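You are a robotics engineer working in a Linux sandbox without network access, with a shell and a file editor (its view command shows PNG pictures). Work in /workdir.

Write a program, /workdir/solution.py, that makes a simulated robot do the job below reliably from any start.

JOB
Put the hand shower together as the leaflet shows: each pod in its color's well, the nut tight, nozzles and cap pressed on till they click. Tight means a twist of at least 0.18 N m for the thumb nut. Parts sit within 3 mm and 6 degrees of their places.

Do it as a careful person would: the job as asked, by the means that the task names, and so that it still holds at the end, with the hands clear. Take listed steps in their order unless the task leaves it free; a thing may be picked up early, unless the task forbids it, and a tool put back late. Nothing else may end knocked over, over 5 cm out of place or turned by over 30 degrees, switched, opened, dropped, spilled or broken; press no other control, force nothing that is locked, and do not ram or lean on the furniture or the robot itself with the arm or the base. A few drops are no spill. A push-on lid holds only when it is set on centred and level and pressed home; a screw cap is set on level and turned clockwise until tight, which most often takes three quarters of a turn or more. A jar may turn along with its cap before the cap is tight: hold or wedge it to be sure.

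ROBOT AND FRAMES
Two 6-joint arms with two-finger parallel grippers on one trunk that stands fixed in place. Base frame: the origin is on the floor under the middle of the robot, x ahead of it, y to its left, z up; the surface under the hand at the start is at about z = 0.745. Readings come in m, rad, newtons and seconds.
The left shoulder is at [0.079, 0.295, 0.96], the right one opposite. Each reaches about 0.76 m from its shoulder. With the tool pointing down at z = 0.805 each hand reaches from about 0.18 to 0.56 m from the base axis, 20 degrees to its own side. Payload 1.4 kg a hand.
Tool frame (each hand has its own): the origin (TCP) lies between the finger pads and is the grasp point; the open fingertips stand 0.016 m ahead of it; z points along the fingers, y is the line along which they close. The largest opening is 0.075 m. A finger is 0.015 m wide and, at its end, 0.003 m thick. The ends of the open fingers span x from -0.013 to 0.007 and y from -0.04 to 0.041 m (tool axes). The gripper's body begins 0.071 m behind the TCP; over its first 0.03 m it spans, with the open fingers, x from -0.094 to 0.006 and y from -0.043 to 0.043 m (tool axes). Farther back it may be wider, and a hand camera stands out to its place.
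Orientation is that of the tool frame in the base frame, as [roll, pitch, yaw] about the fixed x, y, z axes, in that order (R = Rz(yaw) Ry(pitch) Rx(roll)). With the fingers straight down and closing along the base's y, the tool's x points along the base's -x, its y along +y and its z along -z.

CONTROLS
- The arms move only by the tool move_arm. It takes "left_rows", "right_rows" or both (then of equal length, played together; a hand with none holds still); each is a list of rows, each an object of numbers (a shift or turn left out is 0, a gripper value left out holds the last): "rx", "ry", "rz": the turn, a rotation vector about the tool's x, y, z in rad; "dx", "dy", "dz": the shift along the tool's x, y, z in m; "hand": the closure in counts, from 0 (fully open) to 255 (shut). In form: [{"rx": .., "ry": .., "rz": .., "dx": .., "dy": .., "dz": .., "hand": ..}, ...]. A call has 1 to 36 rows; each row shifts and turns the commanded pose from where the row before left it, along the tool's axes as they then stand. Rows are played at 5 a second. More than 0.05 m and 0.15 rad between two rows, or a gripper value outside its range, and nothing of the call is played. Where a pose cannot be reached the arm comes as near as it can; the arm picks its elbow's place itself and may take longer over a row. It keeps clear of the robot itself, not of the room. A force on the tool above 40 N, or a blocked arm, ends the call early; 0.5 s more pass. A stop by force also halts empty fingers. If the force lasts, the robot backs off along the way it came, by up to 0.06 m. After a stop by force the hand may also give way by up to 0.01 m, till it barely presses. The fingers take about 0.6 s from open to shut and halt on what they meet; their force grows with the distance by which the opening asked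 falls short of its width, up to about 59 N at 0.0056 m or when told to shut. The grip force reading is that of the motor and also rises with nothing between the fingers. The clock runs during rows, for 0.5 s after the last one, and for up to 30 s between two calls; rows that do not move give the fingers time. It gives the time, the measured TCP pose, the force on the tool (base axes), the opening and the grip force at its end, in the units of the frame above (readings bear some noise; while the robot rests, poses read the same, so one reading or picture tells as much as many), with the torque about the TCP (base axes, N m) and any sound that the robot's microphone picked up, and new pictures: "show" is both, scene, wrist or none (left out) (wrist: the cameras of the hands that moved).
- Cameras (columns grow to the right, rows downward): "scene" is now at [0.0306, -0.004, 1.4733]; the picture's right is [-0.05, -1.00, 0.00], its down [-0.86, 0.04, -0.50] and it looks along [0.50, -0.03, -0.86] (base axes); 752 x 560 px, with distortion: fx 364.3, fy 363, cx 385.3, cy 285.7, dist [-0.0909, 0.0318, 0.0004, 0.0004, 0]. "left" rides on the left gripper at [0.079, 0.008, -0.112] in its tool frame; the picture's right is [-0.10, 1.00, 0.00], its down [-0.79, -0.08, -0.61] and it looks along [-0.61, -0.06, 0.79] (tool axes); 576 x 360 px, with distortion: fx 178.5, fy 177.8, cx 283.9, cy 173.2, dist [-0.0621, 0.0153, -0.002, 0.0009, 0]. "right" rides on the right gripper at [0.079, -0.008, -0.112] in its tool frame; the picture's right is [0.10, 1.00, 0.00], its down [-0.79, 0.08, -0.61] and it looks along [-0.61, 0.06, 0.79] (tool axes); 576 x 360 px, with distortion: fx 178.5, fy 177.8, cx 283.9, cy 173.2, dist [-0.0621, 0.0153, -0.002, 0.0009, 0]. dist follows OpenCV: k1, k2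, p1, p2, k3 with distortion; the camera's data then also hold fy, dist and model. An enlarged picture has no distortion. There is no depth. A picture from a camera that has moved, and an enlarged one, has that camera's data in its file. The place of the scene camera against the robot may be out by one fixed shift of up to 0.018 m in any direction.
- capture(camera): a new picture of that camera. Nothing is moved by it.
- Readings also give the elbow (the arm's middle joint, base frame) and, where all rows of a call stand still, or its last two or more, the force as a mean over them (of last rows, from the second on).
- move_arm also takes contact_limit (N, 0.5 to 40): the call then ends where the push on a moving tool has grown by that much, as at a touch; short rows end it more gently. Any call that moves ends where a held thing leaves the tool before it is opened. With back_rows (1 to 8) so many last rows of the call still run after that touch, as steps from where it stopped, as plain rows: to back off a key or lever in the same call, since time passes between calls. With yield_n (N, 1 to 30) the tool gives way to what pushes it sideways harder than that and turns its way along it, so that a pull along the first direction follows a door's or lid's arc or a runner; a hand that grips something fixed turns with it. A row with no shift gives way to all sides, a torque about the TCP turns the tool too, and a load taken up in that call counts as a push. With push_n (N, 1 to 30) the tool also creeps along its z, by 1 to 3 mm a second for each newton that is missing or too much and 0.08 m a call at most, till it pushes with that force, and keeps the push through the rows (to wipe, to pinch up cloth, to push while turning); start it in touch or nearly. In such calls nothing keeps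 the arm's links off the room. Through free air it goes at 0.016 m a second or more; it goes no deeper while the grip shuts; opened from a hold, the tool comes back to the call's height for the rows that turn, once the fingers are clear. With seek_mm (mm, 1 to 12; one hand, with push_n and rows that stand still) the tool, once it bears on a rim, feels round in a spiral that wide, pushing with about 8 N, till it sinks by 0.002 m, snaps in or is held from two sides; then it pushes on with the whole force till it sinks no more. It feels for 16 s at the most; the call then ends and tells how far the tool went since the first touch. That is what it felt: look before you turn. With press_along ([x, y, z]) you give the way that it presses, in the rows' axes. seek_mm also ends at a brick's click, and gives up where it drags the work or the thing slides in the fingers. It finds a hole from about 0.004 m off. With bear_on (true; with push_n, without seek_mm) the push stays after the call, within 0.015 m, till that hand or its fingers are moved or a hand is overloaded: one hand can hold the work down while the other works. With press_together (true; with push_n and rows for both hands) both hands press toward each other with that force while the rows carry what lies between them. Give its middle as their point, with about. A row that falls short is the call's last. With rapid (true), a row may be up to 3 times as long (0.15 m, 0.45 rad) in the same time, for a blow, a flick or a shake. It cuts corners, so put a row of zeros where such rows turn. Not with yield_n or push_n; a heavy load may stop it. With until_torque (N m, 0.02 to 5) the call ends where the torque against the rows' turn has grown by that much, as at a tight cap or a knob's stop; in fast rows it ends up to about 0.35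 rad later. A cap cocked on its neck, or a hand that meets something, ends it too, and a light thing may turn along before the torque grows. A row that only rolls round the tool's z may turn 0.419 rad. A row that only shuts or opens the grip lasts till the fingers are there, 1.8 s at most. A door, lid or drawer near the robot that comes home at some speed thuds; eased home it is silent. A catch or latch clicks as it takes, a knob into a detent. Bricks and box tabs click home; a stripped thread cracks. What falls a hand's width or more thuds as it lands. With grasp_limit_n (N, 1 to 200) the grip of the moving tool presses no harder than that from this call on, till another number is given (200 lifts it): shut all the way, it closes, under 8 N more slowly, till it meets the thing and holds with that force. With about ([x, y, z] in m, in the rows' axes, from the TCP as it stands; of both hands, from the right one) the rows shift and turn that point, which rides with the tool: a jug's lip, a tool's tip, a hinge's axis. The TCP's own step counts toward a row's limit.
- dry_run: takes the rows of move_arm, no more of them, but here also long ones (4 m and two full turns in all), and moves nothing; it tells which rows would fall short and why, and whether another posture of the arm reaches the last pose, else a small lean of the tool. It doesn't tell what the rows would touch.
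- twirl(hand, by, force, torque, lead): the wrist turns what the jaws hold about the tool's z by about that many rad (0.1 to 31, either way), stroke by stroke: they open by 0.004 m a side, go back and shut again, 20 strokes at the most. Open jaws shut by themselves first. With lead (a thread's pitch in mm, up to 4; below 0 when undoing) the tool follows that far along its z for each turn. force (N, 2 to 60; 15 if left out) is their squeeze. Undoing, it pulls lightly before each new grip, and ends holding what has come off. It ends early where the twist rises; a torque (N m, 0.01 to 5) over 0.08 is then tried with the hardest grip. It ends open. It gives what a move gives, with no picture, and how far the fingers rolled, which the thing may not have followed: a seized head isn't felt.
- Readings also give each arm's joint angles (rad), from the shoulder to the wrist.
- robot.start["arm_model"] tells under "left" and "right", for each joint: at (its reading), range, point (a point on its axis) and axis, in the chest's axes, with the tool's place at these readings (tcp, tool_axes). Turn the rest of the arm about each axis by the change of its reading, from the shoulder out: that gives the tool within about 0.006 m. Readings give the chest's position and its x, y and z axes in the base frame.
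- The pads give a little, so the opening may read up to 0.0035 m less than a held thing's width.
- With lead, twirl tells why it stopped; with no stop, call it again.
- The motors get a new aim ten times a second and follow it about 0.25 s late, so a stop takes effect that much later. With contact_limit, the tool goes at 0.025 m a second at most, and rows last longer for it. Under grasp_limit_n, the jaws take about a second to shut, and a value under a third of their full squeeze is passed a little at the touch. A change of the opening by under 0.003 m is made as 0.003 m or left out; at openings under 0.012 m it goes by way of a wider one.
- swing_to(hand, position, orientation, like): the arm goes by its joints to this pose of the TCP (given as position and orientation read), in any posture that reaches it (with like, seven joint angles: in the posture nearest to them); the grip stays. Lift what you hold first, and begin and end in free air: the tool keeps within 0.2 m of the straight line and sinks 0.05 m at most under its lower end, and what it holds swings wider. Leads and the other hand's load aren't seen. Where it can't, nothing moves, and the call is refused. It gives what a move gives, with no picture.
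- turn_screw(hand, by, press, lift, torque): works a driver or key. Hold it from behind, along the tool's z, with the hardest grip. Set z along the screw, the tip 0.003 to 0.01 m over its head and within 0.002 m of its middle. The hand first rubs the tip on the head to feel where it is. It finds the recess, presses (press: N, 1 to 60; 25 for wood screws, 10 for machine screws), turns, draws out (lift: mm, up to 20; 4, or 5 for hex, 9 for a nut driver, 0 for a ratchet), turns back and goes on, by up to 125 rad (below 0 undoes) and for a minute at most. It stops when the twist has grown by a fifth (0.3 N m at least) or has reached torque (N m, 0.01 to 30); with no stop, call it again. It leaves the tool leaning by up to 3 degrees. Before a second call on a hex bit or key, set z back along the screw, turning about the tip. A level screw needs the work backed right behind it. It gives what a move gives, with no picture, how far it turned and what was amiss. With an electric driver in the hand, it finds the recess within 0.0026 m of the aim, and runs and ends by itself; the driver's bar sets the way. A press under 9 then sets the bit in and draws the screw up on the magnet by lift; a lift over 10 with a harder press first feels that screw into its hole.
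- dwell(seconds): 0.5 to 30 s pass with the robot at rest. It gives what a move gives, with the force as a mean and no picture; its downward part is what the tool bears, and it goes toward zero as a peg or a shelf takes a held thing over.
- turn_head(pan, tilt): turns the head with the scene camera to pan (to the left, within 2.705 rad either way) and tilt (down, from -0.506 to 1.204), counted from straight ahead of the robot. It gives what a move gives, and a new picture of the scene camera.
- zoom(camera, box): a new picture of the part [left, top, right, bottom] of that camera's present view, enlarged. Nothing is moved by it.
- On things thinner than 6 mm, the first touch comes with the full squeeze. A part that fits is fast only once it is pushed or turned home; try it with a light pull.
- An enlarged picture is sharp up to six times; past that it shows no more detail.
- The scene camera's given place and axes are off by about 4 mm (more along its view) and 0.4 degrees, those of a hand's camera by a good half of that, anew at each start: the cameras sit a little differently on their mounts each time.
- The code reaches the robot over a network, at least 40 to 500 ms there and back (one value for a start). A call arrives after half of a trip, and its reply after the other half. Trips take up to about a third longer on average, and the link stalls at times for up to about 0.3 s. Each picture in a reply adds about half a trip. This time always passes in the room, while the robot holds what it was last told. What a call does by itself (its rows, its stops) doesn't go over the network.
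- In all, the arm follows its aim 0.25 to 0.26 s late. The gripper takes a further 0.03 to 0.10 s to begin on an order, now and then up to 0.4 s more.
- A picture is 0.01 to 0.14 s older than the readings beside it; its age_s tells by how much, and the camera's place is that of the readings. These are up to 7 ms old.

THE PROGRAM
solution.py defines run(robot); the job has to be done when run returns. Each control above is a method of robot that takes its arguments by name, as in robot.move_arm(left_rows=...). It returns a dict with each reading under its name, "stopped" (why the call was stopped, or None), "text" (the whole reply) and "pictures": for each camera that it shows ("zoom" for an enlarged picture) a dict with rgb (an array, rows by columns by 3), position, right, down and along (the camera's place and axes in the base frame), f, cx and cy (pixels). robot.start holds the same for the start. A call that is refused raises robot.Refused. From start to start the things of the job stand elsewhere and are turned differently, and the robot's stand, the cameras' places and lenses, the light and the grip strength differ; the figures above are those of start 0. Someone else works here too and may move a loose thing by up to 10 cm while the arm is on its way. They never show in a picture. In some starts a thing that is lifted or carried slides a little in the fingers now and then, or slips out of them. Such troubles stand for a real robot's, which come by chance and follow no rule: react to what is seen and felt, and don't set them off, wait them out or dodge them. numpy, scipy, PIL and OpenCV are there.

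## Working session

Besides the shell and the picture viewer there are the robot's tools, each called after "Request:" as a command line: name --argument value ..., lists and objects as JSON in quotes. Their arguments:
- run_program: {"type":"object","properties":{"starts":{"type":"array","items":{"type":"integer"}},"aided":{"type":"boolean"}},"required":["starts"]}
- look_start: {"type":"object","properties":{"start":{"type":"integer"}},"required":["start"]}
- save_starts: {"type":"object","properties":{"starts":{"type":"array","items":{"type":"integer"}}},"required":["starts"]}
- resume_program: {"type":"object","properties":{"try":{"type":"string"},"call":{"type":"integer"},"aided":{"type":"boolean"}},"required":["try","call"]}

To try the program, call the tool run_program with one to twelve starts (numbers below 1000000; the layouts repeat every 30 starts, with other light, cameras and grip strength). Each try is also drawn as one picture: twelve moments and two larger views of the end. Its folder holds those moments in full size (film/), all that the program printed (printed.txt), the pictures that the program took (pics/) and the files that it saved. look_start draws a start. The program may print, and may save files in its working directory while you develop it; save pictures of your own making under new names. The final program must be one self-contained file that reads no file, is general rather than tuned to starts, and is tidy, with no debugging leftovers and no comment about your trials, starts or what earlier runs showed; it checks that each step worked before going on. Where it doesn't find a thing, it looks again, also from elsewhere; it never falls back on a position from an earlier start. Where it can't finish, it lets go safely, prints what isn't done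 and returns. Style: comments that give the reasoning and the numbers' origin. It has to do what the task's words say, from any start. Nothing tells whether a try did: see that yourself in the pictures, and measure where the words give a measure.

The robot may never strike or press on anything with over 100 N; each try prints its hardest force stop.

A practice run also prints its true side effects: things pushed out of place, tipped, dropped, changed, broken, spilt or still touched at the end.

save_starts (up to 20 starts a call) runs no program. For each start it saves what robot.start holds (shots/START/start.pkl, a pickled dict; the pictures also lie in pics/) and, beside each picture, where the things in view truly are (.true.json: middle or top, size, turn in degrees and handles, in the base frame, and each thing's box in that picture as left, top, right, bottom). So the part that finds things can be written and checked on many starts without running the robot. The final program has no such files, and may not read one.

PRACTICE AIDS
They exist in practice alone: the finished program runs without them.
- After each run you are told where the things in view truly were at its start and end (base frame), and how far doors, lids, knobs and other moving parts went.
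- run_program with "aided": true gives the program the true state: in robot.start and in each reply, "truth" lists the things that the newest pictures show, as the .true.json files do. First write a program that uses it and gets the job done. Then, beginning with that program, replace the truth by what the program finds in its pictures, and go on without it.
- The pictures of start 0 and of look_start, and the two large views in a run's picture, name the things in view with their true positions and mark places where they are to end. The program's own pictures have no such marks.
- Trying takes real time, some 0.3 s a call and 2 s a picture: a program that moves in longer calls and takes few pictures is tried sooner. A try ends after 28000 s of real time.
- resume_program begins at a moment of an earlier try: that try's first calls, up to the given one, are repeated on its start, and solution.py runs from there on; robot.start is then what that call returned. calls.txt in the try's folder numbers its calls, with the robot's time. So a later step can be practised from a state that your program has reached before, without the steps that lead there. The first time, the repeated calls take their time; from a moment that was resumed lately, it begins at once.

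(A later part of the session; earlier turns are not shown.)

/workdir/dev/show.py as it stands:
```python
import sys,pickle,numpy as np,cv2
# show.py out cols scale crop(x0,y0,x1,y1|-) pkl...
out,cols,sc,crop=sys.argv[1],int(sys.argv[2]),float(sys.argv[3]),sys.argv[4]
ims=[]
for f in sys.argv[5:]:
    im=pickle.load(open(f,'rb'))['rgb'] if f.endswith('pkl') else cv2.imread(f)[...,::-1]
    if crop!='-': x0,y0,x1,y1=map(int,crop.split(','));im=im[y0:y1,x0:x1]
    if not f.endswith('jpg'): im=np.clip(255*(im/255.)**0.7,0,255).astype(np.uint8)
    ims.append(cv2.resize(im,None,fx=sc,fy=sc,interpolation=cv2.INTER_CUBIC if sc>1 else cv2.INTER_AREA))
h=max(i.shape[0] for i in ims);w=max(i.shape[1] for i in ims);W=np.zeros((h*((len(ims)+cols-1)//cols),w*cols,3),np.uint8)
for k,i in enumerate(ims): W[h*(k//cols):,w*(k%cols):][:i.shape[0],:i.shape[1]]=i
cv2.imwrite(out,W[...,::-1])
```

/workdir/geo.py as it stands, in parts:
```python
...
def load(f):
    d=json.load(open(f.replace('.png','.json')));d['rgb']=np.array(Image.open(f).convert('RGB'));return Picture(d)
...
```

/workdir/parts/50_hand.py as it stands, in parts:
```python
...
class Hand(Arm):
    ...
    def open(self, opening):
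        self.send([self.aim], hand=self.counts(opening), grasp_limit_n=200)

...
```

```bash
cd /workdir; for s in 32 34 35; do echo == $s; sed -n '/insert .* \[0.0 0.0\]/,$p' runs/013_start$s/log.txt | awk '/assemble face/{f=1} f' | grep -v "feel q" | cut -c1-190 | grep -v "^.*\[{'name'" | tail -n 42 | head -n 41; done | head -n 90
```

```text
== 32
237   340     inch [0.2 2.7] tcp[316.0  63.4 100.0] foot[314.8  64.2  64.2] lean 0.2 F[-0.6 -0.5 -0.3] Mz -0.01 w 25.1
238   342    move to [316.0  63.4  90.8] tcp[315.4  62.3  89.2] foot[314.2  63.1  53.4] lean 0.2 F[ 0.1 -0.1  0.3] Mz -0.01 w 25.1
238   342    align right [0.0 0.0] 4.712 0.055 0.0009
239   344     move to [315.4  63.7  90.8] tcp[315.1  62.3  88.6] foot[313.8  63.0  52.8] lean 0.3 F[-1.8 -2.7 -1.3] Mz 0.03 w 25.1
240   344     measure body q0.51 n199 dx [-0.1 -0.4  0.1  0.1 -0.0  0.1] at [314.2  64.2] -78.4 err [-4.0 -1.3  0.9]
243   348     inch [0.4 2.0] tcp[315.6  63.5  89.0] foot[314.5  64.5  53.1] lean 0.2 F[ 1.1  0.6 -0.9] Mz 0.03 w 25.1
244   348     measure body q0.36 n177 dx [ 2.2  2.2  1.9 -0.1  0.0 -0.0] at [316.4  66.3] -76.5 err [-4.1 -1.2  0.9]
245   351     move to [317.6  65.5  90.9] tcp[317.2  64.0  89.4] foot[315.9  64.7  53.5] lean 0.4 F[ 1.1  0.7 -0.4] Mz 0.00 w 25.1
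246   351     measure body q0.49 n212 dx [-1.4 -1.7 -0.1  0.1 -0.0  0.1] at [315.0  64.6] -76.6 err [-4.0 -1.3  1.0]
249   355     inch [-1.1  0.4] tcp[316.7  63.8  89.1] foot[315.3  64.5  53.2] lean 0.5 F[-1.3 -1.2 -0.6] Mz -0.04 w 25.1
250   355     measure body q0.51 n209 dx [-0.5 -0.2  0.0  0.1 -0.0  0.1] at [314.5  64.4] -76.6 err [-3.9 -1.3  1.0]
253   359     inch [-0.8  0.7] tcp[316.5  63.8  89.0] foot[315.1  64.5  53.1] lean 0.5 F[ 1.1  1.2 -0.3] Mz 0.04 w 25.1
254   359     measure body q0.49 n198 dx [-0.1  0.4  0.2  0.2 -0.0  0.0] at [314.4  64.8] -76.3 err [-3.7 -1.3  1.1]
257   364     inch [-0.6  0.8] tcp[316.5  63.7  89.2] foot[315.0  64.5  53.3] lean 0.6 F[-0.5 -1.1 -0.2] Mz -0.01 w 25.1
258   366    move to [316.5  63.7  78.9] tcp[316.5  64.2  78.3] foot[315.1  65.1  42.4] lean 0.5 F[ 0.3 -0.1  0.3] Mz -0.01 w 25.1
259   368    move to [316.5  64.2  66.9] tcp[316.4  64.0  72.3] foot[315.0  65.0  36.4] lean 0.5 F[1.4 0.5 6.4] Mz 0.01 w 25.1
259   368   let_go right 0.03
262   372    move to [316.6  64.0 103.0] tcp[315.4  62.1  99.5] F[-0.2  0.6  0.1] Mz -0.02 w 34.0
263   372   measure body q0.57 n744 dx [ 0.6 -0.6  0.6 -0.3 -0.0 -0.1] at [315.0  64.2] -75.7 err [-4.0 -1.3  1.0]
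263   372  CHECKPOINT face plate
263   372  take left thumb nut@[396.0 -22.0] (-0.764,0,1)
263   372    park right
265   386   travel left to [396.7 -22.7  57.5] tcp[395.3 -21.2  59.4] F[-0.4 -0.1  0.7] Mz -0.02 w 54.1
267   388   measure thumb nut q0.50 n226 dx [-4.7 -9.3 -0.0 -3.2  0.0  0.3] at [391.3 -31.3] -5.0 err [-5.7  3.0  0.2]
268   390   move to [392.0 -31.9  19.0] tcp[391.6 -30.3  21.0] F[ 1.2 -0.2  0.7] Mz 0.02 w 40.1
269   390   measure thumb nut q0.44 n226 dx [-0.0 -1.0  0.0  0.4  0.2 -0.1] at [391.2 -32.3] -5.0 err [-5.3  3.2  0.1]
270   392   move to [392.3 -34.3  17.6] tcp[391.7 -30.7  17.6] F[-1.4  2.0  0.4] Mz -0.03 w 40.1
271   392   measure thumb nut q0.42 n226 dx [-0.4  0.0  0.0  0.1  0.0 -0.1] at [390.8 -32.2] -5.0 err [-5.3  3.2 -0.0]
274   396   inch [ 0.3 -2.0] tcp[394.5 -34.4  19.4] F[0.0 0.1 0.6] Mz 0.00 w 40.1
275   398   shut 40 tcp[394.0 -34.6  19.1] F[-0.3 -0.3  0.4] Mz 0.00 w 26.6
276   400   move to [394.0 -34.6  64.1] tcp[393.3 -32.3  58.7] foot[390.2 -29.6  39.6] lean 0.4 F[ 2.7 -2.0 -0.4] Mz -0.04 w 26.6
278   402  travel left to [317.3  62.5 106.7] tcp[315.3  64.6 104.4] foot[313.0  66.4  84.7] lean 0.1 F[ 0.4 -0.6  0.0] Mz 0.02 w 26.6
280   402  measure body q0.53 n643 dx [-1.4 -6.3  0.0  2.5 -0.2 -0.5] at [313.6  57.9] -75.7 err [-2.8  3.0 -0.5]
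280   402  align left [0.0 0.0] 1.321 0.081 0.0009
281   405   move to [316.0  56.1 100.6] tcp[315.4  59.7  97.8] foot[313.0  61.5  78.2] lean 0.2 F[ 1.2  0.5 -0.9] Mz -0.02 w 26.6
282   405   measure body q0.41 n185 dx [-0.7 -1.1 -0.1 -0.2 -0.0 -0.1] at [312.9  56.8] -75.7 err [-3.0  3.0 -0.6]
283   408   move to [315.2  55.0 100.7] tcp[315.1  57.7  98.5] foot[312.6  59.5  78.8] lean 0.4 F[ 0.9  0.4 -0.5] Mz 0.00 w 26.6
284   408   measure body q0.42 n197 dx [-0.2 -0.4 -0.0 -0.1 -0.0 -0.0] at [312.7  56.4] -75.8 err [-3.1  3.0 -0.6]
287   412   inch [ 0.4 -2.8] tcp[315.6  54.8  98.3] foot[313.1  56.3  78.7] lean 1.0 F[ 1.4 -0.2 -0.1] Mz 0.00 w 26.6
288   412   measure body q0.48 n228 dx [ 0.1 -0.2 -0.4 -0.2 -0.1  0.0] at [312.8  56.1] -76.1 err [-3.3  2.9 -0.6]
288   412  CHECKPOINT nut over
== 34
235   420     measure body q0.56 n238 dx [ 0.3 -0.8  0.0  0.2  0.0 -0.1] at [373.4  -7.3] -103.2 err [-1.2 -1.6 -1.8]
238   425     inch [2.3 1.5] tcp[369.0  -8.8 102.6] foot[372.3  -7.8  63.6] lean 0.6 F[-0.2  0.4 -0.1] Mz 0.00 w 24.6
239   425     measure body q0.58 n287 dx [-0.5  0.1  0.0  0.0  0.0 -0.1] at [373.0  -7.1] -103.2 err [-1.2 -1.6 -1.9]
240   428    move to [368.7  -8.2  94.0] tcp[367.1  -8.6  92.0] foot[370.3  -7.9  53.0] lean 1.0 F[ 0.3 -0.2  0.2] Mz 0.02 w 24.6
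240   428    align right [0.0 0.0] 1.571 0.055 0.0009
241   430     move to [369.6  -8.5  94.0] tcp[368.7  -9.7  89.8] foot[372.0  -8.7  50.8] lean 0.7 F[-0.1 -0.5 -0.9] Mz -0.01 w 24.6
242   430     measure body q0.56 n213 dx [ 0.2 -0.0 -0.0 -0.1  0.0 -0.0] at [373.2  -7.1] -103.2 err [-1.3 -1.6 -1.9]
243   433     move to [369.7  -8.6  94.0] tcp[368.4  -9.3  91.5] foot[371.7  -8.1  52.5] lean 0.4 F[ 0.2  1.3 -0.6] Mz 0.00 w 24.6
244   433     measure body q0.56 n221 dx [ 0.0 -0.3 -0.0 -0.1  0.0 -0.0] at [373.2  -7.4] -103.2 err [-1.4 -1.5 -1.9]
247   438     inch [ 1.6 -0.1] tcp[369.7  -8.5  91.7] foot[373.1  -7.2  52.7] lean 0.2 F[-0.1  1.0 -0.5] Mz 0.02 w 24.6
248   438     measure body q0.59 n233 dx [ 0.1 -0.1 -0.1 -0.1 -0.0  0.0] at [373.3  -7.5] -103.3 err [-1.5 -1.5 -1.9]
249   441     inch [ 0.3 -1.0] tcp[369.5  -8.5  91.5] foot[372.9  -7.2  52.5] lean 0.2 F[-1.3 -1.4 -0.2] Mz 0.01 w 24.6
250   441     measure body q0.59 n228 dx [-0.1  0.0 -0.0 -0.1  0.0 -0.0] at [373.2  -7.5] -103.3 err [-1.6 -1.5 -1.9]
253   446     inch [ 0.2 -1.0] tcp[370.3  -9.0  91.7] foot[373.8  -7.8  52.7] lean 0.5 F[-0.7  0.2 -1.3] Mz 0.00 w 24.6
254   446     measure body q0.58 n236 dx [-0.0  0.2  0.0 -0.0 -0.0 -0.0] at [373.2  -7.3] -103.3 err [-1.6 -1.6 -1.9]
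257   451     inch [-0.9 -0.0] tcp[370.1  -8.3  91.8] foot[373.6  -7.0  52.7] lean 0.2 F[1.0 0.7 0.2] Mz 0.02 w 24.6
258   453    move to [370.1  -8.3  82.0] tcp[369.0  -9.6  82.6] foot[372.3  -8.5  43.5] lean 0.4 F[-0.3  0.1  1.8] Mz -0.01 w 24.6
259   456    move to [369.0  -9.6  70.1] tcp[368.5  -9.2  75.6] foot[372.0  -8.0  36.5] lean 0.3 F[ 0.0 -0.7  4.5] Mz -0.05 w 24.6
259   456   let_go right 0.03
262   460    move to [368.9  -9.1 106.1] tcp[368.2  -9.4 103.6] F[1.7 1.6 0.1] Mz 0.00 w 33.6
263   460   measure body q0.64 n827 dx [-1.0  0.3 -0.2 -1.1  0.1  0.0] at [372.3  -7.0] -103.4 err [-2.7 -1.4 -1.9]
263   460  CHECKPOINT face plate
263   460  take right thumb nut@[ 456.0 -246.0] (0.1356,0,1)
264   466   travel right to [ 457.0 -245.9   57.5] tcp[ 456.1 -246.7   55.6] F[-0.4  0.1 -0.7] Mz 0.00 w 33.6
266   467   measure thumb nut q0.52 n226 dx [-3.0 -0.0 -0.0 -1.3 -0.0 -0.0] at [ 453.0 -246.0] 124.0 err [-4.0 -1.4 -1.9]
267   470   move to [ 454.0 -245.9   19.0] tcp[ 454.7 -246.5   20.8] F[-1.7  0.0  0.6] Mz -0.02 w 40.6
268   470   measure thumb nut q0.41 n226 dx [-0.1  0.5  0.0  0.5  0.1  0.1] at [ 452.9 -245.5] 124.0 err [-3.5 -1.4 -1.8]
269   472   move to [ 453.4 -244.8   17.8] tcp[ 452.9 -245.1   19.1] F[-1.8 -0.4  0.2] Mz 0.01 w 40.6
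270   472   measure thumb nut q0.38 n226 dx [-0.2  0.3  0.0  0.0  0.0  0.0] at [ 452.7 -245.2] 124.0 err [-3.5 -1.4 -1.8]
271   474   shut 40 tcp[ 452.9 -245.1   19.2] F[-1.3 -0.5 -0.0] Mz -0.02 w 26.6
272   477   move to [ 452.9 -245.1   64.2] tcp[ 453.5 -245.3   62.8] foot[ 453.3 -245.3   43.6] lean 0.1 F[ 2.9 -0.3 -0.2] Mz 0.04 w 26.6
274   481  travel right to [372.7  -6.8 105.7] tcp[372.2  -4.3 105.7] foot[371.7  -4.4  87.0] lean 0.4 F[1.0 1.3 0.7] Mz -0.03 w 26.6
276   481  measure body q0.70 n635 dx [ 0.4 -1.9 -0.2 -1.4 -0.2  0.4] at [372.6  -8.9] -103.6 err [-4.9 -1.6 -1.4]
276   481  align right [0.0 0.0] 4.685 0.081 0.0009
277   484   move to [373.0  -8.8  99.8] tcp[372.5  -7.7  99.6] foot[372.1  -7.8  80.7] lean 0.3 F[0.7 0.8 0.3] Mz -0.02 w 26.6
278   484   measure body q0.70 n227 dx [-0.1  0.8 -0.2 -0.3 -0.0  0.1] at [372.5  -8.1] -103.8 err [-5.2 -1.6 -1.2]
281   489   inch [ 0.3 -1.5] tcp[373.0  -8.1  99.4] foot[372.7  -8.2  80.6] lean 0.1 F[-0.1  0.2 -0.9] Mz -0.01 w 26.6
282   489   measure body q0.69 n224 dx [-0.5 -0.0 -0.0  0.1 -0.1 -0.0] at [372.0  -8.1] -103.8 err [-5.0 -1.7 -1.2]
284   493   inch [-0.8 -1.2] tcp[372.3  -8.5  99.7] foot[372.0  -8.6  80.7] lean 0.2 F[-1.9 -1.6 -0.2] Mz -0.04 w 26.6
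285   493   measure body q0.69 n224 dx [-0.0  0.0 -0.0 -0.1 -0.0  0.0] at [372.0  -8.0] -103.9 err [-5.1 -1.7 -1.2]
285   493  CHECKPOINT nut over
== 35
237   404    move to [368.0  49.7  92.8] tcp[368.0  49.7  91.0] foot[366.3  50.2  53.2] lean 0.4 F[-0.1 -0.1  0.2] Mz -0.03 w 24.6
237   404    align right [0.0 0.0] 4.712 0.055 0.0009
238   406     move to [367.4  49.3  92.8] tcp[367.5  49.1  87.8] foot[365.9  49.5  50.0] lean 0.3 F[ 1.0  2.3 -0.9] Mz 0.00 w 24.6
239   406     measure body q0.47 n192 dx [-1.9  1.3 -0.5  0.1 -0.0 -0.1] at [364.0  51.1] -86.9 err [-5.8  2.5 -0.3]
240   409     move to [365.5  50.6  92.9] tcp[367.0  49.8  88.4] foot[365.4  50.1  50.5] lean 0.5 F[ 0.1 -0.2 -0.4] Mz 0.02 w 24.6
```

```bash
cd /workdir && awk '/assemble white/{f=1} f' runs/013_start37/log.txt | grep -v "feel q" | cut -c1-190 | awk '/insert/{g=1} /CHECKP/{g=0} g'| head -n 90
```

```text
 47    98   insert left [ 0.0 28.0]
 48   105    travel left to [365.2 -16.3 117.7] tcp[363.3 -15.6 112.1] foot[361.8 -15.8  81.4] lean 0.7 F[-0.4  1.7 -0.5] Mz -0.05 w 26.6
 50   105    measure body q0.64 n1483 dx [ 1.2 -4.1 -1.4 -1.5  0.3  0.4] at [337.4 -21.8] -89.3 err [-4.5  0.0  0.7]
 50   105    align left [ 0.0 28.0] 6.246 0.0175 0.0009
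 51   110     move to [366.4 -21.2  48.3] tcp[366.4 -19.3  48.0] foot[365.3 -19.4  17.2] lean 0.3 F[ 0.0  0.2 -0.2] Mz 0.00 w 26.6
 52   110     measure body q0.78 n364 dx [ 0.5 -0.5 -1.0 -0.2  0.0  0.2] at [337.9 -22.3] -90.2 err [-4.7  0.1  0.9]
 55   115     inch [ 0.2 -3.2] tcp[366.9 -22.3  48.1] foot[365.9 -22.8  17.4] lean 0.2 F[ 1.1 -0.4 -0.3] Mz 0.01 w 26.6
 56   115     measure body q0.73 n372 dx [-0.6 -0.6 -0.0 -0.3 -0.0  0.0] at [337.3 -22.9] -90.3 err [-4.9  0.1  0.9]
 57   117     inch [-1.0 -0.3] tcp[366.7 -22.4  47.9] foot[365.8 -23.0  17.0] lean 0.3 F[ 0.9 -0.6 -0.6] Mz 0.01 w 26.6
 58   117     measure body q0.74 n379 dx [-0.2  0.1 -0.0 -0.0 -0.0  0.0] at [337.1 -22.8] -90.3 err [-5.0  0.0  0.9]
 59   120    move to [366.8 -22.2  36.4] tcp[366.2 -22.3  35.7] foot[365.3 -22.9   4.8] lean 0.4 F[-0.1 -0.1  1.1] Mz 0.03 w 26.6
 60   122    move to [366.2 -22.3  31.9] tcp[366.7 -22.5  34.7] foot[365.9 -23.2   3.8] lean 0.5 F[ 1.7 -1.2  4.8] Mz -0.01 w 26.6
 60   122   let_go left 0.03
 63   126    move to [366.8 -22.6  65.3] tcp[366.3 -21.2  62.1] F[1.5 0.0 0.5] Mz 0.00 w 35.7
 64   126   measure body q0.68 n1501 dx [ 0.2  0.0 -0.0  0.2  0.0  0.0] at [337.3 -22.8] -90.3 err [-4.8  0.1  1.0]
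 75   144   insert left [-24.2 -14.0]
 76   148    travel left to [323.9   1.3 115.4] tcp[321.3   1.1 115.9] foot[320.8   1.3  87.5] lean 0.3 F[-2.0  2.3 -1.2] Mz -0.01 w 26.6
 78   148    measure body q0.73 n1056 dx [-1.6  8.9  0.4 -2.5 -0.4  0.0] at [335.8 -13.9] -90.0 err [-4.3 -0.2  0.6]
 78   148    align left [-24.2 -14.0] 4.195 0.0175 0.0009
 79   152     move to [321.7  10.7  46.5] tcp[319.6   8.8  44.5] foot[319.5   8.6  15.5] lean 0.5 F[-0.2  0.4  0.0] Mz -0.03 w 26.6
 80   152     measure body q0.62 n407 dx [ 1.0 -1.1  0.1 -0.7 -0.1  0.0] at [336.8 -15.0] -89.9 err [-5.0 -0.3  0.7]
 83   157     inch [3.9 0.2] tcp[321.7   9.2  43.4] foot[321.9   9.0  14.4] lean 0.3 F[ 0.3 -1.0  0.4] Mz 0.03 w 26.6
 84   157     measure body q0.62 n439 dx [0.1 0.0 0.2 0.1 0.0 0.0] at [336.9 -15.0] -89.7 err [-5.0 -0.3  0.7]
 87   162     inch [ 1.2 -0.3] tcp[321.7   9.2  43.5] foot[321.9   9.0  14.6] lean 0.5 F[ 1.2 -2.0 -0.5] Mz -0.01 w 26.6
 88   162     measure body q0.62 n439 dx [ 0.3 -0.1 -0.0  0.0 -0.0  0.0] at [337.1 -15.0] -89.7 err [-5.0 -0.3  0.7]
 91   168     inch [ 1.2 -0.4] tcp[323.2   9.9  42.9] foot[323.6   9.8  14.0] lean 0.8 F[ 1.4 -1.9 -0.9] Mz 0.02 w 26.6
 92   168     measure body q0.64 n429 dx [-0.2 -0.2 -0.0  0.3  0.0  0.0] at [336.9 -15.2] -89.7 err [-4.7 -0.3  0.8]
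 94   171     inch [-0.5 -1.5] tcp[322.3   9.5  43.4] foot[322.6   9.3  14.3] lean 0.5 F[ 0.5 -1.3 -0.3] Mz 0.01 w 26.6
 95   171     measure body q0.64 n435 dx [-0.1 -0.2  0.1 -0.2  0.0  0.0] at [336.9 -15.4] -89.6 err [-4.9 -0.3  0.8]
 96   175    move to [322.0   9.8  34.6] tcp[321.1  10.2  38.5] foot[321.4  10.1   9.4] lean 0.6 F[ 0.5 -0.2  5.4] Mz 0.02 w 26.6
 97   176    move to [321.1  10.2  30.1] tcp[321.2  10.2  38.3] foot[321.5  10.1   9.2] lean 0.6 F[ 1.4 -1.8  8.6] Mz -0.03 w 26.6
 97   176   let_go left 0.03
100   181    move to [320.1   9.4  69.2] tcp[319.3  10.4  66.2] F[ 0.3 -0.3  0.0] Mz 0.00 w 35.7
101   181   measure body q0.58 n1131 dx [-1.1 -0.9 -0.4  0.1  0.1 -0.0] at [335.8 -16.3] -90.0 err [-4.8 -0.3  0.8]
109   194   insert left [ 24.2 -14.0]
110   200    travel left to [321.9 -40.0 116.4] tcp[320.8 -39.1 113.8] foot[320.5 -39.6  84.4] lean 0.4 F[-1.8  2.1 -1.3] Mz 0.02 w 26.6
112   200    measure body q0.60 n1548 dx [-3.0  5.5 -0.2 -1.9  0.0 -0.3] at [332.8 -10.9] -90.3 err [-5.0 -0.3  0.4]
112   200    align left [ 24.2 -14.0] 1.571 0.0175 0.0009
113   204     move to [318.9 -34.5  47.0] tcp[317.8 -35.1  45.3] foot[317.5 -35.6  15.8] lean 0.4 F[ 0.6  0.0 -0.4] Mz -0.01 w 26.6
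114   204     measure body q0.69 n332 dx [ 0.1 -1.3  0.2 -0.7  0.1 -0.1] at [332.9 -12.1] -90.0 err [-5.7 -0.2  0.3]
117   210     inch [ 1.6 -2.1] tcp[318.5 -35.9  44.3] foot[318.0 -36.6  14.8] lean 0.4 F[ 0.6 -1.7  0.2] Mz 0.00 w 26.6
118   210     measure body q0.69 n320 dx [-0.1  0.0  0.1 -0.1  0.0 -0.0] at [332.8 -12.1] -90.0 err [-5.8 -0.1  0.2]
121   215     inch [ 0.9 -1.0] tcp[318.5 -35.9  43.8] foot[318.0 -36.6  14.2] lean 0.4 F[ 1.5 -1.1 -0.7] Mz 0.02 w 26.6
122   215     measure body q0.69 n313 dx [-0.0 -0.3 -0.1 -0.1 -0.0 -0.0] at [332.8 -12.4] -90.0 err [-5.9 -0.1  0.2]
125   220     inch [ 0.9 -0.8] tcp[319.2 -36.0  43.6] foot[318.8 -36.7  14.0] lean 0.2 F[ 0.6 -1.5  0.0] Mz -0.01 w 26.6
126   220     measure body q0.67 n321 dx [ 0.1  0.4  0.1  0.3 -0.0 -0.0] at [332.9 -12.0] -90.0 err [-5.6 -0.2  0.2]
127   223     move to [319.3 -35.5  47.3] tcp[318.7 -34.9  45.3] foot[318.3 -35.5  15.5] lean 0.2 F[ 1.0 -0.4 -0.1] Mz 0.00 w 26.6
128   223     measure body q0.69 n305 dx [-0.1 -0.3 -0.0 -0.0  0.0 -0.0] at [332.8 -12.3] -90.0 err [-5.6 -0.1  0.2]
129   226     inch [ 0.4 -1.9] tcp[319.0 -35.4  45.1] foot[318.7 -36.1  15.4] lean 0.2 F[ 1.2 -0.3 -0.2] Mz 0.03 w 26.6
130   228    move to [319.0 -35.4  35.2] tcp[318.5 -35.0  39.4] foot[318.2 -35.7   9.7] lean 0.2 F[-0.6  0.9  5.1] Mz -0.01 w 26.6
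130   228    align left [ 24.2 -14.0] 1.571 0.0175 0.0009
131   230     move to [319.1 -35.8  47.2] tcp[318.9 -34.9  42.9] foot[318.5 -35.5  13.2] lean 0.2 F[ 1.4 -1.5 -1.1] Mz 0.01 w 26.6
132   230     measure body q0.68 n288 dx [ 0.3  0.1  0.0 -0.2  0.0 -0.0] at [333.1 -12.2] -89.9 err [-5.8 -0.1  0.2]
133   233     move to [319.5 -35.8  47.2] tcp[319.0 -34.6  43.3] foot[318.5 -35.1  13.5] lean 0.5 F[ 0.8 -1.5  0.3] Mz -0.01 w 26.6
134   233     measure body q0.67 n292 dx [ 0.1  0.2  0.1  0.1  0.0 -0.0] at [333.2 -12.0] -89.9 err [-5.7 -0.1  0.2]
135   236     move to [319.6 -35.6  47.2] tcp[317.2 -32.6  42.8] foot[316.6 -33.0  13.1] lean 0.8 F[-1.3  2.6 -0.3] Mz 0.01 w 26.6
136   236     measure body q0.69 n260 dx [-0.4  0.3 -0.0 -0.1 -0.0  0.0] at [332.8 -11.7] -89.9 err [-5.8 -0.2  0.2]
137   239     move to [319.1 -35.3  47.2] tcp[316.9 -32.9  42.5] foot[316.5 -33.4  12.8] lean 0.5 F[ 0.0  0.7 -0.4] Mz 0.00 w 26.6
138   239     measure body q0.68 n264 dx [ 0.1 -0.6  0.1  0.3  0.0 -0.0] at [332.9 -12.3] -89.9 err [-5.5 -0.2  0.2]
139   242     move to [319.3 -35.8  47.4] tcp[316.7 -32.8  42.9] foot[316.2 -33.3  12.9] lean 0.6 F[-1.6  1.3  0.1] Mz 0.00 w 26.6
140   242     measure body q0.70 n263 dx [ 0.0  0.1  0.1  0.0 -0.0 -0.0] at [332.9 -12.2] -89.8 err [-5.5 -0.2  0.2]
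141   245     move to [319.4 -35.7  47.4] tcp[318.8 -34.8  46.4] foot[318.3 -35.4  16.5] lean 0.4 F[-0.1  1.7  0.3] Mz 0.02 w 26.6
142   248    move to [318.8 -34.8  35.4] tcp[318.1 -34.7  39.5] foot[317.6 -35.3   9.6] lean 0.5 F[ 0.1 -0.6  4.7] Mz -0.02 w 26.6
142   248    align left [ 24.2 -14.0] 1.571 0.0175 0.0009
143   249     move to [319.4 -35.7  47.4] tcp[317.9 -34.4  41.0] foot[317.4 -35.0  11.1] lean 0.5 F[ 0.9 -1.5 -0.9] Mz 0.00 w 26.6
144   249     measure body q0.67 n273 dx [-0.2 -0.0 -0.1 -0.1 -0.0 -0.0] at [332.7 -12.3] -89.9 err [-5.6 -0.2  0.2]
145   253     move to [319.2 -35.7  47.5] tcp[317.5 -34.0  46.1] foot[316.9 -34.7  16.1] lean 0.3 F[ 0.5 -0.7 -0.3] Mz 0.01 w 26.6
146   253     measure body q0.68 n297 dx [ 0.5 -0.1 -0.0 -0.1  0.0 -0.0] at [333.3 -12.4] -89.9 err [-5.7 -0.2  0.2]
149   258     inch [ 1.5 -2.3] tcp[319.3 -35.7  45.7] foot[319.1 -36.5  15.8] lean 0.3 F[ 0.6  0.5 -1.1] Mz -0.01 w 26.6
150   258     measure body q0.69 n322 dx [-0.1  0.1 -0.0  0.0  0.0  0.0] at [333.2 -12.2] -89.9 err [-5.7 -0.2  0.2]
153   263     inch [-0.3 -1.1] tcp[319.9 -36.1  46.2] foot[319.8 -36.8  16.6] lean 0.3 F[-0.9  1.9 -0.1] Mz -0.01 w 26.6
154   263     measure body q0.69 n324 dx [-0.2  0.5 -0.0  0.2 -0.0  0.0] at [333.0 -11.8] -90.0 err [-5.5 -0.2  0.2]
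155   266    move to [319.9 -35.2  35.2] tcp[319.7 -34.2  39.3] foot[319.5 -34.9   9.7] lean 0.2 F[-0.8  1.1  5.1] Mz 0.06 w 26.6
155   266    align left [ 24.2 -14.0] 1.571 0.0175 0.0009
156   268     move to [319.3 -35.4  47.2] tcp[320.5 -36.8  45.7] foot[320.3 -37.6  16.1] lean 0.4 F[ 2.7 -2.9  1.2] Mz -0.02 w 26.6
157   268     measure body q0.66 n332 dx [ 0.3 -0.3  0.0 -0.2  0.0  0.0] at [333.3 -12.1] -89.9 err [-5.7 -0.2  0.3]
158   270     inch [ 0.7 -2.1] tcp[319.5 -36.2  44.0] foot[319.4 -36.7  14.5] lean 0.2 F[-0.2  0.7 -0.6] Mz 0.01 w 26.6
159   270     measure body q0.70 n323 dx [-0.2 -0.0  0.0  0.1  0.0  0.0] at [333.1 -12.1] -89.9 err [-5.5 -0.2  0.3]
160   274    move to [319.5 -35.0  35.1] tcp[319.4 -34.1  39.5] foot[319.2 -34.7   9.9] lean 0.1 F[-0.3 -1.1  5.4] Mz 0.01 w 26.6
160   274    align left [ 24.2 -14.0] 1.571 0.0175 0.0009
161   275     move to [319.4 -35.8  47.1] tcp[318.9 -34.6  43.5] foot[318.6 -35.1  13.9] lean 0.2 F[-1.5  1.4  0.5] Mz 0.01 w 26.6
162   275     measure body q0.68 n295 dx [-0.1  1.0 -0.1 -0.1 -0.0  0.0] at [333.1 -11.2] -90.0 err [-5.6 -0.2  0.3]
163   278     move to [319.4 -34.8  47.2] tcp[318.0 -34.3  45.1] foot[317.7 -34.8  15.3] lean 0.4 F[ 0.4 -0.9 -0.3] Mz -0.01 w 26.6
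164   278     measure body q0.67 n308 dx [ 0.3 -0.9  0.0  0.1  0.0 -0.0] at [333.4 -12.1] -89.9 err [-5.5 -0.1  0.3]
165   281     inch [ 1.5 -2.7] tcp[319.8 -36.0  44.8] foot[319.6 -36.7  15.1] lean 0.1 F[ 0.7 -1.9  0.6] Mz -0.02 w 26.6
166   281     measure body q0.70 n323 dx [ 0.3  0.5  0.1 -0.1  0.0 -0.0] at [333.7 -11.6] -89.8 err [-5.6 -0.1  0.3]
167   284    move to [320.2 -34.8  35.1] tcp[318.9 -33.3  39.5] foot[318.5 -33.9   9.9] lean 0.2 F[ 0.5 -1.3  6.3] Mz 0.00 w 26.6
167   284   !! insert Trouble('the orange pod does not go in')
167   284  !! assemble Trouble('the orange pod does not go in')
167   284  Traceback (most recent call last):
```

```bash
cd /workdir && ./py dev/show.py v/a.png 2 1.5 - runs/013_start37/fit/{095,101,159,166}.jpg; grep "feel" runs/013_start37/log.txt | tail -n 32 | awk 'NR%4==1' | cut -c1-150; grep calibrate runs/013_start3*/log.txt
```

```text
 49   105    feel q0.70 n105 dx [-0.2  0.1  0.2 -0.0 -0.2 -0.0] grip [ 1.0  0.0 30.8]
 75   144    feel q0.66 n103 dx [-0.9 -0.1  1.0  0.0 -0.5 -0.0] grip [ 0.5 -0.1 28.4]
 88   162     feel q0.64 n102 dx [ 0.0  0.0  0.0  0.0 -0.0 -0.0] grip [ 0.4 -0.1 28.9]
111   200    feel q0.74 n102 dx [-0.0 -0.0  0.0  0.0 -0.1  0.0] grip [-1.1 -0.0 29.5]
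126   220     feel q0.55 n100 dx [-0.1 -0.0  0.2  0.0 -0.0  0.0] grip [-1.3 -0.2 29.8]
136   236     feel q0.54 n103 dx [ 0.0  0.0 -0.0  0.0  0.0  0.0] grip [-1.3 -0.2 29.7]
146   253     feel q0.52 n101 dx [ 0.1  0.1 -0.1  0.0 -0.0  0.0] grip [-1.4 -0.2 29.8]
159   270     feel q0.59 n100 dx [-0.2 -0.0  0.1  0.0 -0.2  0.0] grip [-1.2 -0.3 29.6]
runs/013_start32/log.txt:  6    16    calibrate q0.65 n136 [ 0.4 -2.0 -0.5  0.8 -0.2  0.5]
runs/013_start32/log.txt:209   304    calibrate q0.65 n136 [-1.5  3.5  0.4  0.5 -0.6 -2.0]
runs/013_start34/log.txt:  6    15     calibrate q0.67 n136 [-0.5  1.3 -5.7  0.1 -1.2 -0.5]
runs/013_start34/log.txt: 24    50     calibrate q0.66 n136 [ 3.9 -0.4 -1.9 -0.5  0.5  0.0]
runs/013_start35/log.txt:  6    17    calibrate q0.59 n136 [ 2.5  0.9  0.8 -2.9  0.0  1.5]
runs/013_start35/log.txt:203   351    calibrate q0.67 n136 [ 0.3 -2.3 -4.3  0.5 -0.7  0.7]
runs/013_start37/log.txt:  6    15     calibrate q0.63 n136 [-0.8 -2.1  0.5 -1.6 -0.2  1.9]
runs/013_start37/log.txt: 24    51    calibrate q0.66 n136 [ 3.5 -1.9 -2.9 -0.5  0.4  0.9]
```

View /workdir/v/a.png

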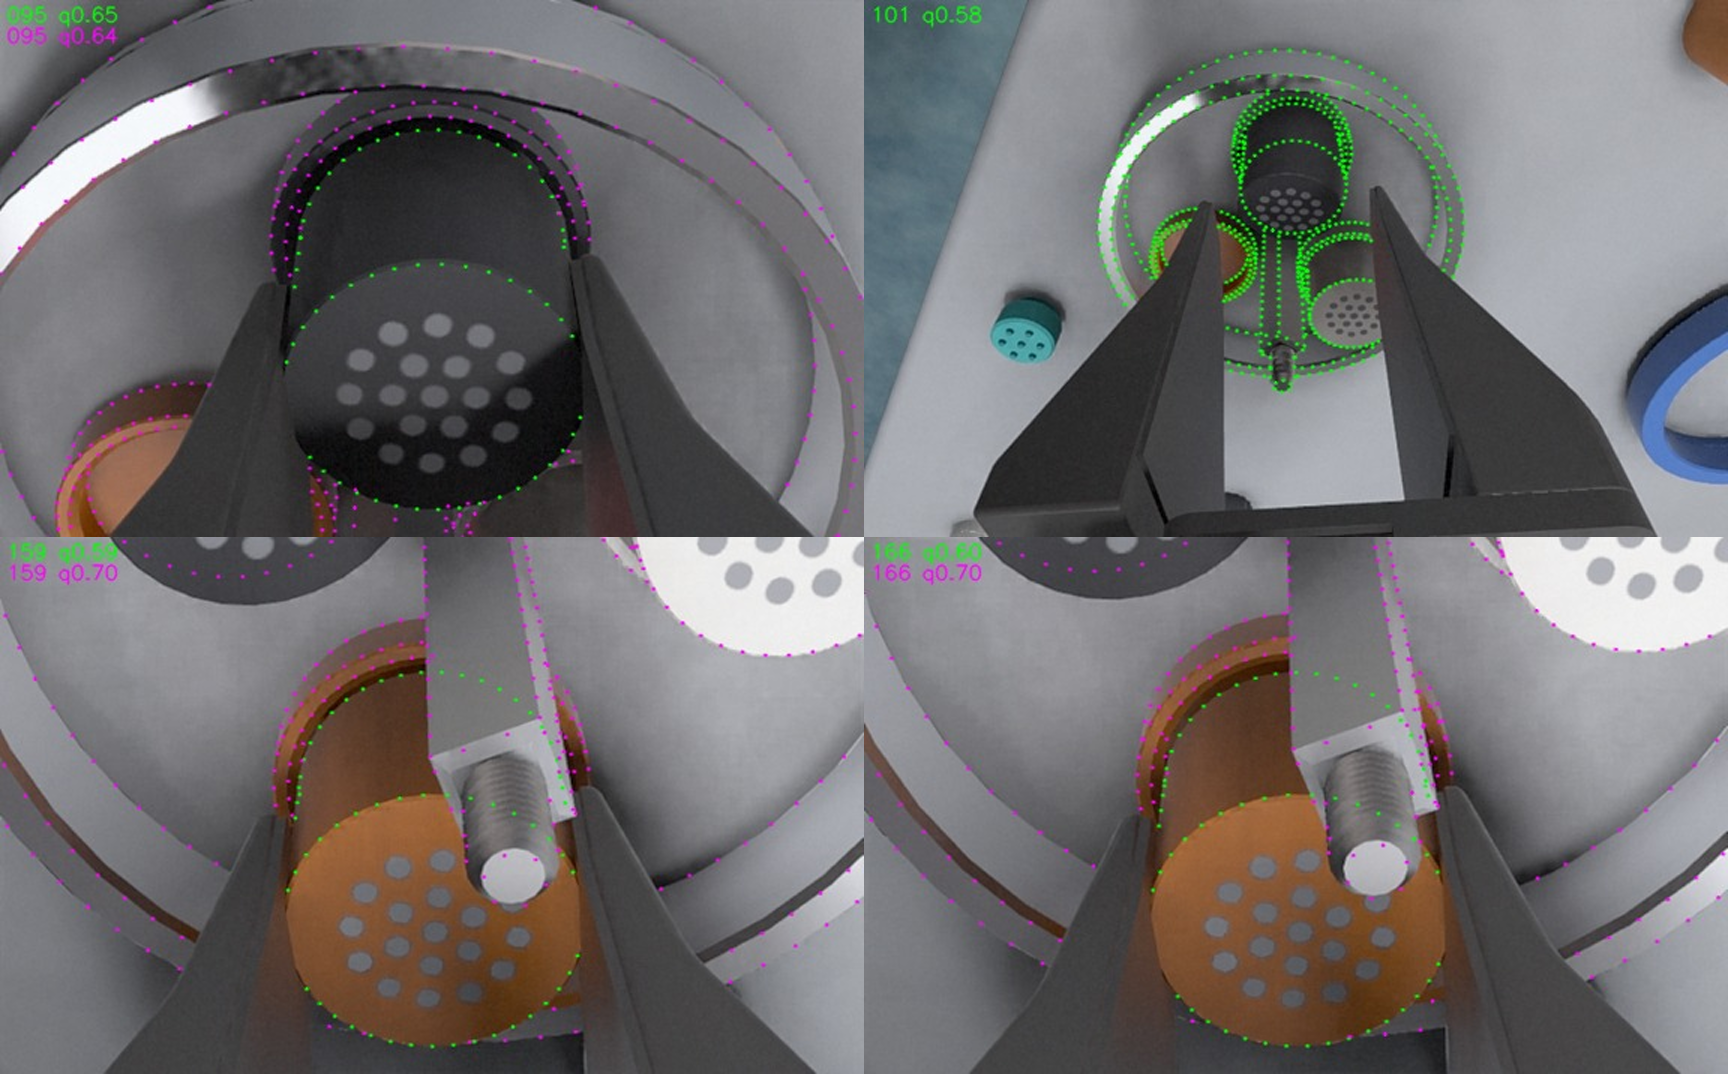

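```bash
cd /workdir && cat > dev/an4.py <<'EOF'
import pickle,sys,numpy as np
np.set_printoptions(precision=1,suppress=True,linewidth=220,floatmode='fixed')
for run in sys.argv[1:]:
    M=pickle.load(open(f'runs/{run}/moves.pkl','rb'))
    for side in('left','right'):
        m=[d for d in M if d['side']==side and d['settle'] and d['held']!='body']
        if len(m)<8: continue
        print(run,side,len(m),'play',m[-1]['play']*1e3 if 0 else (m[-1]['play']*1e3).round().astype(int).tolist())
        for way in(1,-1):
            s=''
            for j in range(6):
                v=[]
                for d in m:
                    P=np.vstack([d['q0'],d['path']]);e=P[-1,j]-P[max(0,len(P)-4),j]
                    if way*e>0.012 and way*(P[-1,j]-P[-2,j])>0: v.append((d['aims'][-1][j]-d['q'][j])*1e3)
                s+='  J%d %5.1f+-%3.1f(%2d)'%(j+1,np.median(v),np.std(v),len(v)) if v else '  J%d      --      '%(j+1)
            print('  ',s)
EOF
./py dev/an4.py 013_start32 013_start34 013_start35 013_start37
cat > /tmp/a.py <<'EOF'
import pickle,sys,numpy as np
np.set_printoptions(precision=0,suppress=True,linewidth=220,floatmode='fixed')
M=pickle.load(open(f'runs/013_start37/moves.pkl','rb'))
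for d in M:
    if 112<=d['call']<=146:
        P=np.vstack([d['q0'],d['path']])
        print(d['call']+1,len(P)-1,int(d['settle']),'last3',(P[-1]-P[max(0,len(P)-3)])*1e3,'lead0',(d['aim0']-d['q0'])*1e3,'lead',(d['aims'][-1]-P[-1])*1e3,'err',(d['q']-P[-1])*1e3)
print(d['J'][:3]*1e3)
EOF
./py /tmp/a.py
```

```text
013_start32 left 57 play [[5, 22, 6, 9, 10, 11], [-5, -21, -12, -9, -10, -8]]
     J1   9.3+-1.9( 7)  J2  22.5+-7.7(31)  J3   4.9+-9.9(25)  J4  14.2+-4.1(18)  J5      --        J6  16.1+-2.2( 6)
     J1  -6.3+-2.4( 4)  J2 -22.9+-7.4(19)  J3 -18.8+-8.2(23)  J4 -11.6+-5.8(31)  J5      --        J6 -13.4+-3.8( 2)
013_start32 right 13 play [[4, 22, 10, 9, 10, 9], [-4, -21, -11, -9, -10, -8]]
     J1   5.6+-0.5( 2)  J2  22.6+-7.3( 4)  J3   2.0+-3.1( 4)  J4   7.1+-1.9( 2)  J5      --        J6  16.0+-1.1( 2)
     J1      --        J2 -30.6+-2.0( 2)  J3 -13.5+-1.0( 2)  J4  -9.4+-3.2( 9)  J5      --        J6      --      
013_start34 left 44 play [[5, 21, 10, 10, 10, 9], [-3, -22, -13, -8, -10, -9]]
     J1   5.5+-1.4( 6)  J2  21.6+-4.6(20)  J3   9.1+-4.5(18)  J4  12.9+-3.4(16)  J5      --        J6  13.0+-2.3( 5)
     J1  -1.1+-2.2( 3)  J2 -32.6+-4.5(15)  J3 -13.3+-6.1(20)  J4  -7.7+-4.7(22)  J5      --        J6 -11.7+-0.9( 4)
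013_start34 right 26 play [[4, 19, 11, 9, 10, 9], [-4, -23, -11, -11, -10, -8]]
     J1   3.5+-2.3( 7)  J2  20.4+-4.9(14)  J3   9.6+-5.0(10)  J4  12.3+-5.5( 9)  J5  14.5+-0.0( 2)  J6  11.2+-3.8( 4)
     J1  -3.3+-0.6( 2)  J2 -29.8+-2.5( 9)  J3 -13.4+-8.2(13)  J4 -11.5+-3.4(17)  J5 -11.3+-0.0( 1)  J6  -8.1+-1.0( 2)
013_start35 left 44 play [[4, 21, 6, 9, 10, 10], [-4, -23, -11, -9, -10, -8]]
     J1   5.5+-1.2( 5)  J2  21.8+-5.5(23)  J3   3.7+-5.1(21)  J4  16.5+-3.3(18)  J5      --        J6  14.6+-2.7( 3)
     J1  -2.2+-1.8( 3)  J2 -27.2+-3.9(15)  J3 -19.8+-4.7(19)  J4 -10.9+-4.8(22)  J5      --        J6  -9.0+-2.4( 4)
013_start35 right 18 play [[4, 21, 11, 9, 10, 8], [-4, -21, -12, -10, -10, -8]]
     J1   3.6+-1.0( 3)  J2  22.4+-5.5( 6)  J3  12.5+-6.4(10)  J4   9.7+-3.1( 4)  J5      --        J6   9.8+-0.5( 2)
     J1      --        J2 -26.5+-1.9( 3)  J3 -20.7+-4.7( 5)  J4  -6.3+-5.8(12)  J5      --        J6  -8.1+-0.5( 2)
013_start37 left 34 play [[4, 22, 11, 9, 10, 8], [-4, -22, -12, -11, -10, -10]]
     J1   4.4+-1.8( 5)  J2  22.1+-5.2(12)  J3   9.5+-5.4(10)  J4  13.9+-5.1(11)  J5      --        J6  11.7+-1.7( 2)
     J1  -4.9+-1.3( 2)  J2 -29.2+-5.5( 9)  J3 -16.4+-7.3(13)  J4 -13.0+-4.8(13)  J5      --        J6 -13.4+-3.1( 2)
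113 7 1 last3 [  1.  21.  39. -62.   3.  -1.] lead0 [ 0. -3. -7.  3.  3. -4.] lead [  4.  22.  11. -11.  10. -10.] err [  1.  10. -11.   8.  -4.   6.]
127 4 1 last3 [  0.  15.  14. -29.  -0.   0.] lead0 [-1. -8.  3.  2. -1. -6.] lead [ -2.  22.  11. -11.  10.   8.] err [ 0.  5.  0.  0. -0.  0.]
130 5 0 last3 [  0.   7.   5. -11.  -0.   0.] lead0 [ 0. -5. -1. -3. -3. -2.] lead [  0.  22.  11. -11.  -3.  -1.] err [  1. -10.  -0.  10.   0.  -0.]
131 1 1 last3 [  1. -10. -15.  23.   2.   1.] lead0 [ -0.  32.  11. -20.  -3.  -1.] lead [ -1. -22. -12.   9.  10.  -2.] err [-1.  7.  6. -9. -2. -0.]
133 4 1 last3 [  0.  15.  14. -29.  -0.   0.] lead0 [ 1. -7. -6.  8.  2. -0.] lead [  1.  22.  11. -11.   1. -11.] err [-1. 10.  0. -2. -0. -0.]
135 4 1 last3 [  0.  15.  14. -29.  -0.   0.] lead0 [  1. -10.  -1.   1.   0.  -1.] lead [  0.  22.  11. -11.  -1.  -1.] err [ 0.  6.  9. -1. -2. -1.]
137 4 1 last3 [  0.  15.  14. -29.  -0.   0.] lead0 [ -0.  -6. -10.   0.   2.   0.] lead [ -0.  22.  11. -11.  10.  -0.] err [  1.   2.  17. -12.  -0.   0.]
139 4 1 last3 [  0.  15.  14. -29.  -0.   0.] lead0 [ -1.  -2. -18.  11.   0.  -1.] lead [ -1.  22.  11. -11.  10.   8.] err [ 1.  3. 16. -7. -1. -0.]
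141 4 1 last3 [  0.  15.  14. -29.  -0.   0.] lead0 [ -1.  -3. -16.   7.   1.  -0.] lead [ -4.  22.  11. -11.  10.   8.] err [-0.  4. -2.  5. -1. -2.]
142 6 0 last3 [  0.   6.   4. -10.  -0.   0.] lead0 [ 0. -4.  1. -6.  1.  1.] lead [  0.  22.  11. -11.   0.   8.] err [ 1. -6. -6. 14.  0.  1.]
143 1 1 last3 [ -1. -16.  -5.  12.  -0.  -0.] lead0 [ -1.  28.  17. -25.  -0.   7.] lead [ -4. -22. -12.   9.   0.   8.] err [  1.  11.   8. -11.   0.  -0.]
145 5 1 last3 [  0.  15.  14. -29.  -0.   0.] lead0 [ -1. -11.  -9.  10.  -0.  -0.] lead [ -4.  22.  11. -11.  -1. -10.] err [ 1. -1.  9. -2. -1.  1.]
[[-334.  -92. -185. -130.  139.  -42.]
 [-259.  142.  285.  201.   90.   12.]
 [  -0. -401. -199.   32.   35.   -0.]]
```

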